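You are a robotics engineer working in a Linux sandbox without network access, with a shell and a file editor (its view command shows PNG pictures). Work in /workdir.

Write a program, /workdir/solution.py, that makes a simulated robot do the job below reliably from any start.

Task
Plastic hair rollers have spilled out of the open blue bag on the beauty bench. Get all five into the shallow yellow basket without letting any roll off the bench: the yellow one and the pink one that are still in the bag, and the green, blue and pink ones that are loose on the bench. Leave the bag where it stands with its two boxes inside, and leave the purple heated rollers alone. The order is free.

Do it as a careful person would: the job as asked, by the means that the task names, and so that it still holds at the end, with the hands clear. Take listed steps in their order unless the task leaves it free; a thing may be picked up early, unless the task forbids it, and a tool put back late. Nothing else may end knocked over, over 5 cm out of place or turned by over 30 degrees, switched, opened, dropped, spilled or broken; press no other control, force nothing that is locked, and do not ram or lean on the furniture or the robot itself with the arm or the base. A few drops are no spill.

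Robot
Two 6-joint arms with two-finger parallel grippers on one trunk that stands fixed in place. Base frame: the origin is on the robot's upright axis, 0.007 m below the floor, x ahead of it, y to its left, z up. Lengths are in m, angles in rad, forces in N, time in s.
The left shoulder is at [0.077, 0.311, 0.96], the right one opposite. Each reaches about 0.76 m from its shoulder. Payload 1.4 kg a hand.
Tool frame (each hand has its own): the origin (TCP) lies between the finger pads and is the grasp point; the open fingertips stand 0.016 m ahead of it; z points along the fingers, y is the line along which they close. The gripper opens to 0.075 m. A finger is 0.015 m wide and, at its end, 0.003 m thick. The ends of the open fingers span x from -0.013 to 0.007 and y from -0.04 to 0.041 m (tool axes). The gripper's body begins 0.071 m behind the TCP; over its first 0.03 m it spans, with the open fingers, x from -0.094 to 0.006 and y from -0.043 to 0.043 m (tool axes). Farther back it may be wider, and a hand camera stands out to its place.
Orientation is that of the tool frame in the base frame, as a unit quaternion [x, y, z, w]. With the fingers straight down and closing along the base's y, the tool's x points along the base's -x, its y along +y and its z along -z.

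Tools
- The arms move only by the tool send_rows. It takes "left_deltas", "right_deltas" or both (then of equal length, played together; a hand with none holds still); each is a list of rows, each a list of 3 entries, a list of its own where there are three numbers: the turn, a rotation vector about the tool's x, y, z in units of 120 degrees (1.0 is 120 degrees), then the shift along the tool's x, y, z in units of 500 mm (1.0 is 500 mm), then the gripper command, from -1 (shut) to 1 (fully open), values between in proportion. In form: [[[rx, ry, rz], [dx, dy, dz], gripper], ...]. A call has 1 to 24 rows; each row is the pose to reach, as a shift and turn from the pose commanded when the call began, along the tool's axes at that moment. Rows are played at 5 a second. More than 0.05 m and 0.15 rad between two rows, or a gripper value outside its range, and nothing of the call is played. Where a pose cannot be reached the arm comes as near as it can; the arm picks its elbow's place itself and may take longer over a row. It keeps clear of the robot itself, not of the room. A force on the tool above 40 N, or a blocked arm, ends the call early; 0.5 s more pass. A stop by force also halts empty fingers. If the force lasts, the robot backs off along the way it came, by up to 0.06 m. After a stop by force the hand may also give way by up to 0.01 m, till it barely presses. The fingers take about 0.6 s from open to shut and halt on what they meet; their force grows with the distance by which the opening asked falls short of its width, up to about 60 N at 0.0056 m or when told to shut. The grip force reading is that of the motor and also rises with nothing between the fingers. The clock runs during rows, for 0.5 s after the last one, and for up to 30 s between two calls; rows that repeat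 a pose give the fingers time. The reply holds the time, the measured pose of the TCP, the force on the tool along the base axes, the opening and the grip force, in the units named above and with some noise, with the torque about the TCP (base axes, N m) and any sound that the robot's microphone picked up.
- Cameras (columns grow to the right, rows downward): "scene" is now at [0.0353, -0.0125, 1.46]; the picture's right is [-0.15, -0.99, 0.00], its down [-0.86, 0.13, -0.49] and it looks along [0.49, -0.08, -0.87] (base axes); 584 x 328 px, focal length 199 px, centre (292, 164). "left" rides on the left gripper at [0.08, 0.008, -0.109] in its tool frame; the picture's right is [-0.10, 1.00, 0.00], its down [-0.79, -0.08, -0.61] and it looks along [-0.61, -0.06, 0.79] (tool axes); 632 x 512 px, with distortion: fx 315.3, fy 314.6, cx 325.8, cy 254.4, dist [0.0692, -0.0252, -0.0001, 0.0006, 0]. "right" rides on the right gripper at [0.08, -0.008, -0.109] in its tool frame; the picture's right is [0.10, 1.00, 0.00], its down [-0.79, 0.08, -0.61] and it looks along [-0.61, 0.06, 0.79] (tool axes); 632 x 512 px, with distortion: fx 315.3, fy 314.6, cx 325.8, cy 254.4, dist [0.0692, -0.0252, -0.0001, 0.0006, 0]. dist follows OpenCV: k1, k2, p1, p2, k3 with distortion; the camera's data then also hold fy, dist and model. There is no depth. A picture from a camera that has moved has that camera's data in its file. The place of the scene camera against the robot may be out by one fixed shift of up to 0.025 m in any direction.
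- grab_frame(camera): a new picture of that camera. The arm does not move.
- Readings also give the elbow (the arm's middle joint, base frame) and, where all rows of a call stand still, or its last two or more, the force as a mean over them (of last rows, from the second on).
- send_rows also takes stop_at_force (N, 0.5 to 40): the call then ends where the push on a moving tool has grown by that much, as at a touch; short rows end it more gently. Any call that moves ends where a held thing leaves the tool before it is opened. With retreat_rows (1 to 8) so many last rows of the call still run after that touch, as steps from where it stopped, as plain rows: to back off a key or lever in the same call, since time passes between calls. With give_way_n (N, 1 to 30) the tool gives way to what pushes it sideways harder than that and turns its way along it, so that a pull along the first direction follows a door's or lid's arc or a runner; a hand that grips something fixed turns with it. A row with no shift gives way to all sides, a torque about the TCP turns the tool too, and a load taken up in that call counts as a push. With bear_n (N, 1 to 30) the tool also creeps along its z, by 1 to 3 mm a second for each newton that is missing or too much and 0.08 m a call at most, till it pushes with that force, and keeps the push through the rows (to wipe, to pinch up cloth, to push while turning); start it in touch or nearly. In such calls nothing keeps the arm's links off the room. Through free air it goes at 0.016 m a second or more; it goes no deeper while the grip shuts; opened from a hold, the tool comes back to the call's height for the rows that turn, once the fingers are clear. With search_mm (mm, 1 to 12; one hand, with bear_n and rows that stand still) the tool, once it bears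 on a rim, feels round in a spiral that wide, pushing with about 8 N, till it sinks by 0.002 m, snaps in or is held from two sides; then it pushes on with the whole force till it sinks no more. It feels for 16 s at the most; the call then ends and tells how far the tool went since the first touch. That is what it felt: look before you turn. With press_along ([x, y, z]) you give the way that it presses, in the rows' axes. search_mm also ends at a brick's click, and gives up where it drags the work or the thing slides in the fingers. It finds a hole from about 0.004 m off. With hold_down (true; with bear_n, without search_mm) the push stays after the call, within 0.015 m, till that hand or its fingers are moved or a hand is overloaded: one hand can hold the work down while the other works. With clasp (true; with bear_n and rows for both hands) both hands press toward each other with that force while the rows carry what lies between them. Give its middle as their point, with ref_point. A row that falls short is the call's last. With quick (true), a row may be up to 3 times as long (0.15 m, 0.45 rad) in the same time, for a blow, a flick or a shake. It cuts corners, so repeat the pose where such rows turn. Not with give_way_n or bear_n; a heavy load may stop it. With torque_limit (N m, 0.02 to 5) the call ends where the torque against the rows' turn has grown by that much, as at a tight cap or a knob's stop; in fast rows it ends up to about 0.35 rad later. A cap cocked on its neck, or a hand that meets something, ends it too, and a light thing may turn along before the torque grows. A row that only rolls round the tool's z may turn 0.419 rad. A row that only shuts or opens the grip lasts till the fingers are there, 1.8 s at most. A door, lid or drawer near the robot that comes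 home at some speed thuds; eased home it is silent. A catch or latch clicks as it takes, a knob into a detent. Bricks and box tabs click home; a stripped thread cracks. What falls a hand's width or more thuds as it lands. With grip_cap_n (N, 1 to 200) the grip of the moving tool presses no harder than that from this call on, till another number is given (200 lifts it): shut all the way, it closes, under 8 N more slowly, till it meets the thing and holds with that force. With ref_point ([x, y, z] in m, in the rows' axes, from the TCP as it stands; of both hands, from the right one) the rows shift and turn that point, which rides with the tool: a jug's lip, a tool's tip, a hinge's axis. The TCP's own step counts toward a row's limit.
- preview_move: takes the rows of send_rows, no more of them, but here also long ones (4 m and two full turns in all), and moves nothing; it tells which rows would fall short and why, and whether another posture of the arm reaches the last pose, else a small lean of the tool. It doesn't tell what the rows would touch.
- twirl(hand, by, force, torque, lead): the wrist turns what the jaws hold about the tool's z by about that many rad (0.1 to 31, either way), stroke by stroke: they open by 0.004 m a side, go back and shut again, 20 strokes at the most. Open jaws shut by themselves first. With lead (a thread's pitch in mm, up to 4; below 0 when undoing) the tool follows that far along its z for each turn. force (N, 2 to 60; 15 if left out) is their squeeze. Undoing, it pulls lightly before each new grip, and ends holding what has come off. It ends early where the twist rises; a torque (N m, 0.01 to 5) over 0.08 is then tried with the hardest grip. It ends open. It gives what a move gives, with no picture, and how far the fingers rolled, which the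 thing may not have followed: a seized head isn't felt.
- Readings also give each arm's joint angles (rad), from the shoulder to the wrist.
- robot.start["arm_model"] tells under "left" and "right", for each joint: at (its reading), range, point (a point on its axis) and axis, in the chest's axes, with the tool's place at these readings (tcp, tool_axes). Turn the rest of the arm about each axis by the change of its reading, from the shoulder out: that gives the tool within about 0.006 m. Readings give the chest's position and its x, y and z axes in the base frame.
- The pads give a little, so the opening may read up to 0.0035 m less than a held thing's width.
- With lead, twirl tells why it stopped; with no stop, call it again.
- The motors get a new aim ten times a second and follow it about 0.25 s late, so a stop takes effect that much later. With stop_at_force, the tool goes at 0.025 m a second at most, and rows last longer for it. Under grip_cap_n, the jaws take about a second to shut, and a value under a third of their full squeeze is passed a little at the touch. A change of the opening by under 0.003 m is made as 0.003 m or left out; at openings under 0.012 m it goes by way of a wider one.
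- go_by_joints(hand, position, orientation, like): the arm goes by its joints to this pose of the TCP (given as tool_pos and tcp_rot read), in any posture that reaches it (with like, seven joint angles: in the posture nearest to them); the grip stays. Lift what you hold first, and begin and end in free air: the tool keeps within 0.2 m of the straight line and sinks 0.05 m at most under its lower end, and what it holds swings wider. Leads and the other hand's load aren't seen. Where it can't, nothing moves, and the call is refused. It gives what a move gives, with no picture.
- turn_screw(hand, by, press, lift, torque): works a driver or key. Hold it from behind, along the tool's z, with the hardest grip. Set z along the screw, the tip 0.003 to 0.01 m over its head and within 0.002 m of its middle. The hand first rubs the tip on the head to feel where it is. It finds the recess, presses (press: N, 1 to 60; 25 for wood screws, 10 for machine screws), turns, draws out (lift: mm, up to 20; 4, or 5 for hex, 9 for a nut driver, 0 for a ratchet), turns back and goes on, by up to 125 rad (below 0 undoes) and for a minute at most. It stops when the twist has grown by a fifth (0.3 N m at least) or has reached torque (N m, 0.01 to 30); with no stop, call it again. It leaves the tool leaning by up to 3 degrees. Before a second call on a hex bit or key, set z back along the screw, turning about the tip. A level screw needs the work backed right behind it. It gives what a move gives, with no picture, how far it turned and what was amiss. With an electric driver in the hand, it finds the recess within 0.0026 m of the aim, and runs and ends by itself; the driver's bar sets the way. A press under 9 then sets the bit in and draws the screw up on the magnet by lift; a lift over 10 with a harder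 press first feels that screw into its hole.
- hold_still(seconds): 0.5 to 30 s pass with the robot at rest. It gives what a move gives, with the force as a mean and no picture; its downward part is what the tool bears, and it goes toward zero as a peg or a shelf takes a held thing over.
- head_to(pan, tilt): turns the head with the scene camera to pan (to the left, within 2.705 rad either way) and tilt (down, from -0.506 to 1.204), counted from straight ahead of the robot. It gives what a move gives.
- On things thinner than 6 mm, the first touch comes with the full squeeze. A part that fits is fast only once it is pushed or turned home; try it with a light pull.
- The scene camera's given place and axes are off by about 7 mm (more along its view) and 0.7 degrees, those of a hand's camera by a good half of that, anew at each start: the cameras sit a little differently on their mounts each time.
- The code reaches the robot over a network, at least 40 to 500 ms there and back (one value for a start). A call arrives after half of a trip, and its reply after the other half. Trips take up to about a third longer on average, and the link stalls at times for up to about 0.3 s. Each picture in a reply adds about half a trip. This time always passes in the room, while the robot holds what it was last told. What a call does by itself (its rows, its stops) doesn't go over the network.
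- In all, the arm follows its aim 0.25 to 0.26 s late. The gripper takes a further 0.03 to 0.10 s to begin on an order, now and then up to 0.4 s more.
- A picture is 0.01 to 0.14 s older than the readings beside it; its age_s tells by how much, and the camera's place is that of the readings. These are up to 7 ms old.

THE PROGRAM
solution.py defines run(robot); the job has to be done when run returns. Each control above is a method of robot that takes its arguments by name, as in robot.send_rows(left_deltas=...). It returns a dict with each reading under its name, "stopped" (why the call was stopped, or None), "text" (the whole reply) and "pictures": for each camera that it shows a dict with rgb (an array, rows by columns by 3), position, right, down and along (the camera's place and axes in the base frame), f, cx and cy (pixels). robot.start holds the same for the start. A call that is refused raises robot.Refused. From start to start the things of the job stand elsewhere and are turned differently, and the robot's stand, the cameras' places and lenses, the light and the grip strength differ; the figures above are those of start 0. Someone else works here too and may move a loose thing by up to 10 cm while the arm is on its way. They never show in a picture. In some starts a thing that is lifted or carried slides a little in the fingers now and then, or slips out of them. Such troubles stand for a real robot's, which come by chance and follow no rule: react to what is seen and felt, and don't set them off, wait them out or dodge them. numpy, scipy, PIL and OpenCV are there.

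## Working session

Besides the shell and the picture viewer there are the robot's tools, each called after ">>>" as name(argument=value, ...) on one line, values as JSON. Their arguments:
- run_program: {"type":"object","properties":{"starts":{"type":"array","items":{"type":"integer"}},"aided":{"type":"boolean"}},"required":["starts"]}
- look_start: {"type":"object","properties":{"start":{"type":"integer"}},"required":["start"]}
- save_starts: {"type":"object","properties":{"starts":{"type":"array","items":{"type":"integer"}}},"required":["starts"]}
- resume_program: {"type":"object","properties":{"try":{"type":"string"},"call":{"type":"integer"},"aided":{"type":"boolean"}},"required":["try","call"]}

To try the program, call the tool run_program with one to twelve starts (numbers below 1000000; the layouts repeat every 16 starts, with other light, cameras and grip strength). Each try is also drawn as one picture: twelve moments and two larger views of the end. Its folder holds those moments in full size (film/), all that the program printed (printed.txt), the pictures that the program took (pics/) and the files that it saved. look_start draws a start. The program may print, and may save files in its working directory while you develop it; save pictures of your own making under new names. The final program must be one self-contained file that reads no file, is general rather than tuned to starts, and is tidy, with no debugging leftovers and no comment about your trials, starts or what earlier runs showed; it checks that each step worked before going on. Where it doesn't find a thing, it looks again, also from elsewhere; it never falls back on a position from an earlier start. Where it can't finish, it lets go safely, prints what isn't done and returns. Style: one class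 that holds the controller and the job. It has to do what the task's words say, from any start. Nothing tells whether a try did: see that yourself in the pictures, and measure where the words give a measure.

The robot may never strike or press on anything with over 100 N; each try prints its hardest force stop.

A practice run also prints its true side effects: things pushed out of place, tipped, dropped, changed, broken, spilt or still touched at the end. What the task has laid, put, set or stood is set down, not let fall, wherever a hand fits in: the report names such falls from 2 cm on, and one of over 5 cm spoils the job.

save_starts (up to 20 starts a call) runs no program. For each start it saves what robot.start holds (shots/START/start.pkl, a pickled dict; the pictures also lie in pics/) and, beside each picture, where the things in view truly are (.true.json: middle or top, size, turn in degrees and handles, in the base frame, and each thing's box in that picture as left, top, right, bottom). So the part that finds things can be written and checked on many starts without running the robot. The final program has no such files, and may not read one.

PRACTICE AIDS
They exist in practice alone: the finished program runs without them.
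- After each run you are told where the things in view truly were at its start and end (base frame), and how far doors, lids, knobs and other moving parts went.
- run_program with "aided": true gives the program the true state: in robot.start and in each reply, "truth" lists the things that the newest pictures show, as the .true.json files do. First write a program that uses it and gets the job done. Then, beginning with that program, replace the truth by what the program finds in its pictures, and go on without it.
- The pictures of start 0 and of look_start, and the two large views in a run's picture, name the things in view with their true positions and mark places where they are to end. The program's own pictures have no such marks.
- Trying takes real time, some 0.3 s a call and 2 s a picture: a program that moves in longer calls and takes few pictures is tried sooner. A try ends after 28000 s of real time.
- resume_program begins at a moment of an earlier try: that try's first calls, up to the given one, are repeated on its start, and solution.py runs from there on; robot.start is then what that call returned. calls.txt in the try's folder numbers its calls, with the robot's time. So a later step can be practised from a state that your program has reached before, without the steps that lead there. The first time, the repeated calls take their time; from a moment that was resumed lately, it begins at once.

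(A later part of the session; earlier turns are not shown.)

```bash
            places = roller.centre + 0.014 * axis - short[:, None] * ahead
            span = np.full(len(tilt), 2 * RADIUS)
            cost = ((tilt - 34 * DEG) / 0.35) ** 2 + 150 * (0.064 - opening) + 200 * short
        else:
            quarter, skew, tilt, along, extra = grid(np.arange(4), np.array([-10, 0, 10]) * DEG, np.arange(-18, 51, 4) * DEG,
                                                     [-0.014, 0, 0.014], [0.028, 0.014]).T
            heading = np.arctan2(axis[1], axis[0]) + quarter * np.pi / 2 + skew
            by_ends = quarter % 2
            span = np.where(by_ends, 2 * HALF, 2 * RADIUS)
            opening = np.minimum(span + extra, FULL_OPEN)
            places = roller.centre + (along * (1 - by_ends))[:, None] * axis + 0.006 * UP
            cost = ((tilt - 18 * DEG) / 0.35) ** 2 + (skew / 0.12) ** 2 + 5 * by_ends + 80 * np.abs(along) + 150 * (0.028 - extra)
        cost += 4 * (1 - np.cos(heading - bearing))
        axes = attitude(heading, tilt)
        back = self.stand_off(axes)
        able = np.all([self.reaches(arm, places + shift, axes) for shift in (0, back, 0.02 * UP)], 0)
        room = np.full(len(cost), -1.0)
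        for width in np.unique(opening[able]):
            k = able & (opening == width)
            room[k] = np.min([self.clearance(arm, places[k] + share * back[k], axes[k], width, but=roller)
                              for share in (0, 0.3, 0.65, 1)], 0)
        cost += self.tightness(room)
        best = {}
        for k in np.argsort(cost):
            if room[k] > 0.001 and tilt[k] not in best:
                best[tilt[k]] = Record(arm=arm, roller=roller, offset=places[k] - roller.centre, axes=axes[k], tilt=tilt[k],
                                       opening=opening[k], span=span[k], cost=cost[k], room=room[k])
        return list(best.values())

    def plan_spot(self, arm, held, tilt):
        """The best pose of the hand, at this tilt, for setting the held roller down in the basket."""
        x, y, swivel = grid(np.linspace(-0.075, 0.075, 11), np.linspace(-0.04, 0.04, 7), np.arange(-45, 46, 15) * DEG).T
        spots = self.basket.centre + np.c_[x, y, 0 * x] @ self.basket.axes.T
        axes = attitude(self.bearing(arm, spots) + swivel, tilt)
        upright = min(abs(axes[0, 2] @ held.axes[:, 2]), 1.0)
        spots[:, 2] = BASKET_FLOOR + HALF * upright + RADIUS * np.sqrt(1 - upright ** 2)
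        places = spots - axes @ held.centre
        able = self.reaches(arm, places, axes) & self.reaches(arm, places + 0.075 * UP, axes)
        if not able.any():
            return None
        spots, places, axes, swivel = spots[able], places[able], axes[able], swivel[able]
        room = np.min([self.clearance(arm, places + rise * UP, axes, held.span + 0.014, held.roller, held)
                       for rise in (0, 0.03)], 0)
        cost = self.tightness(room) + 4 * (1 - np.cos(swivel))
        for waiting in self.known(self.rollers, but=held.roller):
            if not waiting.placed:  # leave the near spots to those that follow
                base = min((a.base for a in self.arms), key=lambda b: length(b - waiting.centre))
                cost += 8 * (length((self.basket.centre - base)[:2]) + 0.08 - length((spots - base)[:, :2]))
        k = cost.argmin()
        return Record(local=(places[k] - self.basket.centre) @ self.basket.axes, axes=axes[k], room=room[k])

    def choose_spot(self, arm):
        """A spot for the held roller, which should stand or lie there as flat as there is room for."""
        tilts = np.arange(-10, 69, 2) * DEG
        lean = np.arccos(np.abs(attitude(0, tilts)[:, 2] @ arm.held.axes[:, 2]).clip(0, 1))
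        wobble = np.minimum(np.minimum(lean, np.pi / 2 - lean) / (4 * DEG), 4) ** 2
        best, least, tried = None, np.inf, []
        for k in np.argsort(wobble):
            if wobble[k] + 1 < least and all(abs(k - j) > 2 for j in tried):
                tried.append(k)
                spot = self.plan_spot(arm, arm.held, tilts[k])
                if spot and spot.room > 0 and wobble[k] + self.tightness(spot.room) < least:
                    best, least = spot, wobble[k] + self.tightness(spot.room)
        return best

    def choose_grasp(self, roller):
        """The best grasp, of either arm, from which the roller can also be set down in the basket."""
        grasps = [grasp for arm in self.arms for grasp in self.plan_grasps(arm, roller)]
        for grasp in grasps:
            grasp.cost += 15 * length(roller.centre[:2] - grasp.arm.base[:2])
        best, least = None, np.inf
        for grasp in sorted(grasps, key=lambda g: g.cost):
            if grasp.cost + 1 < least:
                held = Record(roller=roller, centre=-grasp.offset @ grasp.axes, axes=grasp.axes.T @ roller.axes, span=grasp.span)
                spot = self.plan_spot(grasp.arm, held, grasp.tilt)
                cost = grasp.cost + (min(self.tightness(spot.room), 20) if spot else 20)
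                if cost < least:
                    best, least = grasp, cost
        return best

    @staticmethod
    def interpolate(poses, step):
        """Poses along straight lines through the given ones, without the first."""
        places, axes = [], []
        for (start, start_axes), (end, end_axes) in zip(poses, poses[1:]):
            swing = turn_of(end_axes @ start_axes.T)
            count = int(np.ceil(max(length(end - start) / step, length(swing) / (4 * step)) - 1e-6))
            for share in np.arange(1, count + 1) / max(count, 1):
                places.append(start + share * (end - start))
                axes.append(turn(share * swing) @ start_axes)
        return np.array(places or [poses[-1][0]]), np.array(axes or [poses[-1][1]])

    def plan_way(self, arm, goal):
        """Poses that lead clear of everything to the goal, no higher and no farther round than is needed."""
        ends = [self.pose(arm), goal]
        opening = max(self.width(arm), arm.opening)
        at_ends = self.clearance(arm, *map(np.array, zip(*ends)), opening, held=arm.held)
        lowest = min(place[2] for place, _ in ends)
        detours = product(np.arange(0, 0.25, 0.02), (0, 0.025, 0.05, 0.09, 0.15), (0, 0.2, 0.45))
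        best, most = None, -np.inf
        for rise, back, lean in sorted(detours, key=lambda d: d[0] + 1.5 * d[1] + 0.1 * d[2]):
            way = [(place + UP * max(lowest + rise - place[2], 0) - back * unit((place - arm.base) * [1, 1, 0]),
                    axes @ turn([0, -lean, 0])) for place, axes in ends] + [goal]
            places, axes = self.interpolate(ends[:1] + way, 0.015)
            if self.reaches(arm, places, axes, 0.2).all():
                wanted = np.min([room - 0.002 + 0.2 * length(places - place) for room, (place, _) in zip(at_ends, ends)], 0)
                spare = np.min(self.clearance(arm, places, axes, opening, held=arm.held) - np.minimum(wanted, 0.02))
                if spare > most:
                    best, most = way, spare
                if spare >= 0:
                    break
        return best if most > -0.012 else None

    # Moving

    def send(self, arm, rows):
        """Plays rows of (turn, shift) in the tool's axes; False where the call was cut short."""
        grip = float(2 * arm.opening / FULL_OPEN - 1)
        rows = [[(spin / (120 * DEG)).tolist(), (shift / 0.5).tolist(), grip] for spin, shift in rows]
        self.reading = self.robot.send_rows(**{arm.name + "_deltas": rows}, grip_cap_n=GRIP_N)
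        return not self.reading["stopped"]

    def follow(self, arm, poses, step=0.03):
        """Moves the tool through these poses; False where it was stopped."""
        start = self.pose(arm)
        places, axes = self.interpolate([start] + poses, step)
        angles = self.inverse(arm, np.r_[[start[0]], places], np.r_[[start[1]], axes])[0]
        aims = [self.forward(arm, row)[:2] for row in angles]
        arm.parked = False
        self.cov[arm.shift, arm.shift] += 0.0005 ** 2 + (0.012 * length(places[-1] - start[0])) ** 2
        self.cov[arm.play, arm.play] += 0.001 ** 2 + (0.008 * (angles[-1] - angles[0])) ** 2
        for first in range(0, len(aims) - 1, 23):
            origin, frame = aims[first]
            rows = [(turn_of(frame.T @ a), (p - origin) @ frame) for p, a in aims[first + 1:first + 24]]
            if not self.send(arm, rows + rows[-1:]):
                return False
        return True

    def travel(self, arm, place, axes):
        way = self.plan_way(arm, (place, axes))
        return way is not None and self.follow(arm, way)

    def ease_to(self, arm, place, axes, tolerance=0.002):
        """Moves slowly and straight to a pose and makes up for what the soft joints leave over."""
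        for _ in range(3):
            if length(self.pose(arm)[0] - place) > tolerance and not self.follow(arm, [(place, axes)], 0.012):
                return False
        return length(self.pose(arm)[0] - place) < 0.008

    def set_jaws(self, arm, opening):
        arm.opening = min(opening, FULL_OPEN)
        self.send(arm, [(np.zeros(3), np.zeros(3))] * 2)

    def park(self, arm):
        """Takes the arm to its side of the trunk, out of the head's view."""
        if arm.parked:
            return
        height = 1.03 - self.state[self.bench][0]
        rest = np.array([0.17, 0.52 * arm.sign, height]), attitude(55 * DEG * arm.sign, 20 * DEG)
        if self.clutter is None or not self.travel(arm, *rest):
            place, axes = self.pose(arm)
            clear = np.array([min(place[0], 0.22), place[1], height]), attitude(self.bearing(arm, place), 20 * DEG)
            self.follow(arm, [clear, rest] if place[2] < height - 0.05 else [rest])
        arm.parked = True

    # The job

    def survey(self, arm):
        """Learns the arm's errors from a look at the basket and its surroundings from well above."""
        for swivel in (0, 0.2, -0.2):
            if not arm.surveyed:
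                middle = self.basket.centre + [0, 0.08 * arm.sign, 0]
                axes = attitude(self.bearing(arm, middle) + swivel, 26 * DEG)
                if self.travel(arm, middle - 0.3 * attitude(self.bearing(arm, middle), 30 * DEG)[:, 2], axes):
                    arm.surveyed = self.look(arm, self.basket)
        return arm.surveyed

    def holds(self, arm):
        return arm.held is not None and abs(self.width(arm) - arm.held.span + 0.001) < 0.007

    def pick(self, grasp):
        """Takes the roller; False where it isn't in the hand afterwards."""
        arm, roller, axes = grasp.arm, grasp.roller, grasp.axes
        planned, axis = roller.centre, roller.axes[:, 2]
        above = planned + grasp.offset + self.stand_off(axes)
        arm.opening = grasp.opening
        if not self.travel(arm, above, axes):
            return False
        for leeway in (0.015, 0.012):
            if not self.look(arm, roller):
                roller.centre = None
                break
            moved = length(roller.centre - planned) > leeway or abs(axis @ roller.axes[:, 2]) < np.cos(12 * DEG)
            planned = roller.centre
            if moved or not self.ease_to(arm, planned + grasp.offset, axes):
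                break
        else:
            self.set_jaws(arm, 0)
            place, axes = self.pose(arm)
            arm.held = Record(roller=roller, centre=(roller.centre - place) @ axes * [1, 0, 1],
                              axes=axes.T @ roller.axes, span=grasp.span)
            if self.holds(arm):
                roller.centre = None
                self.follow(arm, [(place + 0.02 * UP, axes)], 0.012)
                return self.holds(arm)
            arm.held = None
            self.set_jaws(arm, grasp.opening)
        self.follow(arm, [(above, grasp.axes)])
        return False

    def deliver(self, arm):
        """Carries the held roller to a free spot in the basket and sets it down there."""
        for _ in range(4):
            spot = self.choose_spot(arm)
            if spot is None:
                return False
            planned = self.basket.centre + self.basket.axes @ spot.local
            if not (self.travel(arm, planned + 0.075 * UP, spot.axes) and self.holds(arm)):
                return False
            if not self.look(arm, self.basket):
                continue
            place = self.basket.centre + self.basket.axes @ spot.local
            if length(place - planned) < 0.015:
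                return self.set_down(arm, place, spot.axes, BASKET_FLOOR)
        return False

    def set_down(self, arm, place, axes, floor):
        """Lowers the held roller onto a floor, lets go and lifts the hand clear."""
        held, roller = arm.held, arm.held.roller
        lowest = np.min((roller.shape @ held.axes.T + held.centre) @ axes[2])
        place = np.r_[place[:2], floor - lowest]
        self.ease_to(arm, place + 0.008 * UP, axes, 0.003)
        if self.holds(arm):
            self.follow(arm, [(place, axes)], 0.004)
        if not self.holds(arm):
            return False
        place, now = self.pose(arm)
        self.set_jaws(arm, held.span + 0.016)
        arm.held = None
        self.assume(roller, place + now @ held.centre, now @ held.axes, [0.004, 0.004, 0.003, 0.08, 0.08, 0.2])
        roller.placed = True
        self.follow(arm, [(place + 0.06 * UP, axes)], 0.015)
        return True

    def fetch(self, roller):
        """One attempt at bringing a roller into the basket."""
        grasp = self.choose_grasp(roller)
        if grasp and not grasp.arm.surveyed:
            self.survey(grasp.arm)
            grasp = self.choose_grasp(roller)
        if grasp is None:
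            return False
        arm = grasp.arm
        if self.pick(grasp) and self.deliver(arm):
            if roller.colour != "yellow":
                self.look(arm, roller)
            return True
        if arm.held:
            arm.held = None
            self.set_jaws(arm, grasp.opening)
        return False

    def run(self):
        for arm in self.arms:
            self.find_fingertips(self.make_view(self.reading["pictures"][arm.name], arm))
        for _ in range(6):
            if not self.look_over_bench():
                continue
            for roller in self.known(self.rollers):
                roller.placed = outside(self.basket, roller.centre) < -0.008
            if all(roller.placed for roller in self.rollers):
                print("All five rollers are in the basket.")
                return
            while True:
                waiting = [r for r in self.known(self.rollers) if not r.placed and r.failures < 5]
                if not waiting:
                    break
                roller = min(waiting, key=lambda r: (r.failures // 2, r.origin, r.colour == "yellow", r.centre[0]))
                if not self.fetch(roller):
                    roller.failures += 1
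                    if roller.centre is None:
                        break
        print("Not in the basket:", ", ".join(r.name for r in self.rollers if not r.placed))


def run(robot):
    RollerJob(robot).run()
E
cat > dev/debug.py <<'E'


import pickle, time, traceback
class Tap:
    def __init__(s, robot): s.r = robot; s.start = robot.start; s.Refused = robot.Refused; s.log = []; s.truth = []
    def __getattr__(s, name):
        def call(**kw):
            o = getattr(s.r, name)(**kw); s.log.append((name, kw, o))
            if o.get('truth') and name == 'grab_frame': s.truth = o['truth']
            if o.get('stopped'): print('   STOP', len(s.log), o['stopped'])
            for k in o:
                if 'sound' in k or 'heard' in k: print('   SOUND', len(s.log), o[k])
            return o
        return call
def mm(v): return None if v is None else np.round(np.array(v) * 1000, 1).tolist()
def trace(job):
    tap = job.robot
    def wrap(name, fmt):
        f = getattr(job, name, None)
        if f is None: return
        def g(*a, **k):
            t = time.process_time(); r = f(*a, **k); m = fmt(r, *a, **k)
            if m is not None: print(f'[{len(tap.log)} t{job.reading["time_s"]} cpu{time.process_time() - t:.1f}] {name}', m)
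            return r
        setattr(job, name, g)
    def err(th):
        nm = {'basket': 'peg basket', 'bag': 'baby bag'}.get(th.name, 'hair roller')
        T = [np.array(t.get('centre', t.get('top'))) for t in tap.truth if t['name'] == nm]
        if not T or th.centre is None: return ''
        e = min((th.centre + job.state[0] * UP - t for t in T), key=length)
        return ' err' + str(mm(e if nm == 'hair roller' else e[:2]))
    def desc(th): return f'{th.name[:22]} {mm(th.centre)}' + (f' az{th.axes[2, 2]:.2f}' if th.centre is not None else '') + err(th)
    got = []
    def ab(r, v, th, fit): got.append(f'{th.colour}:{fit.quality:.2f}' + ('' if r else '!'))
    def flush(): m = ' '.join(got); got.clear(); return m
    def hd(a): return round(float(np.degrees(np.arctan2(-a[0, 1], a[1, 1]))))
    wrap('absorb', ab)
    wrap('look', lambda r, arm, th, *a, **k: f'{arm.name} {bool(r)} {desc(th)} | {flush()} bench {job.state[0]:.4f}')
    wrap('look_over_bench', lambda r, *a, **k: f'{r} {flush()} bench {job.state[0]:.4f}' + ''.join('\n      ' + desc(t) for t in [job.basket, job.bag] + job.rollers))
    wrap('seek_roller', lambda r, v, th, *a, **k: f'{r} {desc(th)}' if v.arm or job.clutter is not None else None)
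    wrap('seek_vessel', lambda r, v, th: f'{r} {desc(th)}' if v.arm or job.clutter is not None else None)
    wrap('check_hold', lambda r, v: f'{r} {mm(v.arm.held.centre)} axis {np.round(v.tool @ v.arm.held.axes[:, 2], 2)}')
    wrap('find_fingertips', lambda r, v: f'{v.arm.name} {mm(v.arm.lens_error)}')
    wrap('choose_grasp', lambda g, ro: f'== {ro.name} ' + ('None' if g is None else f'{g.arm.name} head {hd(g.axes)} tilt {g.tilt / DEG:.0f} open {g.opening:.3f} off {mm(g.offset)} room {mm(g.room)}'))
    wrap('choose_spot', lambda s, arm, *a: 'None' if s is None else f'{mm(s.local)} head {hd(s.axes)} tilt {np.degrees(np.arccos(-s.axes[2, 2])):.0f} room {mm(s.room)}')
    wrap('plan_way', lambda w, *a: 'None' if w is None else None)
    wrap('follow', lambda r, arm, poses, *a, **k: f'{r} {[np.round(p * 1000).astype(int).tolist() for p, _ in poses]} miss {mm(job.pose(arm)[0] - poses[-1][0])} F {job.reading[arm.name + "_contact_force"]} w {job.width(arm)}')
    wrap('set_jaws', lambda r, arm, o: f'{o:.3f} -> {job.width(arm)} {job.reading[arm.name + "_finger_force"]}N')
    wrap('fetch', lambda r, ro: f'{ro.name} {r}')
def run(robot):
    tap = Tap(robot)
    try:
        job = RollerJob(tap); trace(job); job.run()
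    except Exception:
        print(traceback.format_exc())
    finally:
        pickle.dump((robot.start, tap.log), open('log.pkl', 'wb'))
E
cat core.py dev/debug.py > solution.py
cat > dev/t5.py <<'E'
import sys,pickle,glob,time; sys.path.insert(0,'.')
from solution import *
class Fake:
    Refused=Exception
    def __init__(s,st,log): s.start=st; s.l=log
    def send_rows(s,**k): return s.l[0][3]
    head_to=send_rows
    def grab_frame(s,camera): return s.l[0][2]
for d in sorted(glob.glob('runs/004_*')):
    st,log=pickle.load(open(d+'/log.pkl','rb')); print(d)
    job=RollerJob(Tap(Fake(st,log))); job.park=lambda a:None; trace(job); job.look_over_bench(); print(len(job.clutter.data))
    for r in job.rollers: job.choose_grasp(r)
E
python3 dev/t5.py | cut -c1-170 | sed 's/ roller from the//' | head -64
```

```text
runs/004_start0
[2 t5.5 cpu1.6] look_over_bench True basket:0.90 bag:0.76 pink:1.00 yellow:0.96 green:1.00 blue:1.00 pink:1.00 bench 0.7869
      basket [572.3, -38.9, -0.0] az1.00 err[-4.7, -8.9]
      bag [583.8, -297.6, 0.0] az1.00
      pink b [572.4, -200.4, 106.0] az1.00 err[-10.6, -5.4, 7.9]
      yellow [591.5, -401.1, 106.0] az1.00 err[4.5, -13.1, -8.1]
      green  [567.1, 114.1, 30.0] az1.00 err[-4.9, -6.9, -0.1]
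      blue b [624.5, 297.2, 30.0] az1.00 err[-5.5, -3.8, -0.1]
      pink b [748.2, 102.3, 16.0] az-0.00 err[11.2, -0.7, -14.1]
45281
[2 t5.5 cpu0.7] choose_grasp == pink bag right head -1 tilt 42 open 0.064 off [-0.0, -0.0, 14.0] room 8.0
[2 t5.5 cpu0.7] choose_grasp == yellow bag right head 27 tilt 34 open 0.064 off [0.0, -0.0, 14.0] room 8.0
[2 t5.5 cpu0.6] choose_grasp == green bench left head -20 tilt 34 open 0.064 off [-0.0, -0.0, 14.0] room 8.0
[2 t5.5 cpu0.4] choose_grasp == blue bench left head 0 tilt 34 open 0.064 off [-0.0, -0.0, 14.0] room 8.0
[2 t5.5 cpu0.0] choose_grasp == pink bench None
runs/004_start11
[2 t7.0 cpu1.5] look_over_bench True basket:0.95 bag:0.78 pink:0.99 yellow:0.88 green:0.93 blue:1.00 pink:0.85 bench 0.7887
      basket [450.8, 39.6, -0.0] az1.00 err[4.8, -18.4]
      bag [498.2, -204.1, 0.0] az1.00
      pink b [534.5, -120.5, 40.1] az1.00 err[49.5, -29.5, -45.2]
      yellow [504.9, -305.7, 106.0] az1.00 err[13.9, -22.7, 4.7]
      green  [366.3, 255.7, 30.0] az1.00 err[4.3, -20.3, 12.7]
      blue b [433.9, 344.6, 30.0] az1.00 err[3.9, -19.4, 12.7]
      pink b [454.7, 276.5, 30.0] az1.00 err[4.7, -19.5, 12.7]
44825
[2 t7.0 cpu0.3] choose_grasp == pink bag None
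[2 t7.0 cpu1.0] choose_grasp == yellow bag right head 24 tilt 34 open 0.064 off [0.0, 0.0, 14.0] room 8.0
[2 t7.0 cpu1.0] choose_grasp == green bench left head -8 tilt 34 open 0.064 off [-0.0, -0.0, 14.0] room 8.0
[2 t7.0 cpu0.9] choose_grasp == blue bench left head 7 tilt 34 open 0.064 off [-0.0, -0.0, 14.0] room 8.0
[2 t7.0 cpu0.9] choose_grasp == pink bench left head -3 tilt 30 open 0.064 off [-0.0, -0.0, 14.0] room 8.0
runs/004_start13
[2 t7.2 cpu1.2] look_over_bench True basket:0.89 bag:0.78 pink:0.96 yellow:0.85 green:0.96 blue:1.00 pink:0.86 bench 0.7985
      basket [617.4, 59.8, 0.0] az1.00 err[0.4, -15.2]
      bag [610.1, -198.7, 0.0] az1.00
      pink b [604.3, -102.4, 105.9] az1.00 err[-8.7, -12.4, 22.4]
      yellow [612.5, -302.4, 106.1] az1.00 err[6.5, -20.4, 6.5]
      green  [553.0, 224.0, 30.0] az1.00 err[-0.0, -12.0, 14.5]
      blue b [696.1, 294.4, 16.0] az0.00 err[17.1, -4.6, 0.5]
      pink b [703.8, 335.3, 30.0] az1.00 err[2.8, -10.7, 14.5]
39658
[2 t7.2 cpu0.4] choose_grasp == pink bag right head -5 tilt 42 open 0.064 off [-0.0, -0.0, 14.0] room 8.0
[2 t7.2 cpu0.3] choose_grasp == yellow bag right head 25 tilt 38 open 0.064 off [-0.0, -0.0, 14.0] room 8.0
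[2 t7.2 cpu0.5] choose_grasp == green bench left head -9 tilt 34 open 0.064 off [-0.0, -0.0, 14.0] room 8.0
[2 t7.2 cpu0.1] choose_grasp == blue bench left head 14 tilt 50 open 0.046 off [-12.8, -5.7, 6.0] room 3.8
[2 t7.2 cpu0.3] choose_grasp == pink bench left head 28 tilt 50 open 0.064 off [-0.0, 0.0, 14.0] room 2.4
runs/004_start16
[2 t6.8 cpu1.5] look_over_bench True basket:0.97 bag:0.82 pink:0.97 yellow:0.85 green:0.97 blue:0.99 pink:0.97 bench 0.7949
      basket [415.8, 106.8, -0.0] az1.00 err[-5.2, -6.2]
      bag [422.7, -151.9, 0.0] az1.00
      pink b [414.6, -57.2, 105.6] az1.00 err[-12.4, -6.2, 13.6]
      yellow [425.5, -253.2, 105.8] az1.00 err[-6.5, -9.2, -2.2]
      green  [412.8, 259.6, 30.0] az1.00 err[-3.2, -4.4, 5.9]
      blue b [474.7, 442.1, 30.0] az1.00 err[0.7, -2.9, 5.9]
      pink b [580.3, 241.6, 30.0] az1.00 err[-0.7, -5.4, 5.9]
49859
[2 t6.8 cpu1.8] choose_grasp == pink bag left head -45 tilt 34 open 0.064 off [-0.0, 0.0, 14.0] room 8.0
[2 t6.8 cpu0.9] choose_grasp == yellow bag right head 20 tilt 38 open 0.064 off [-0.0, 0.0, 14.0] room 8.0
[2 t6.8 cpu1.0] choose_grasp == green bench left head -7 tilt 38 open 0.064 off [-0.0, -0.0, 14.0] room 8.0
[2 t6.8 cpu1.0] choose_grasp == blue bench left head 19 tilt 38 open 0.064 off [-0.0, -0.0, 14.0] room 8.0
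[2 t6.8 cpu0.8] choose_grasp == pink bench left head -6 tilt 34 open 0.064 off [-0.0, -0.0, 14.0] room 7.8
runs/004_start3
[2 t6.6 cpu1.4] look_over_bench True basket:0.96 bag:0.78 pink:0.99 yellow:0.84 green:0.94 blue:1.00 pink:0.93 bench 0.7904
      basket [440.6, 28.9, -0.0] az1.00 err[8.6, -21.1]
      bag [507.0, -243.7, 0.0] az1.00
```

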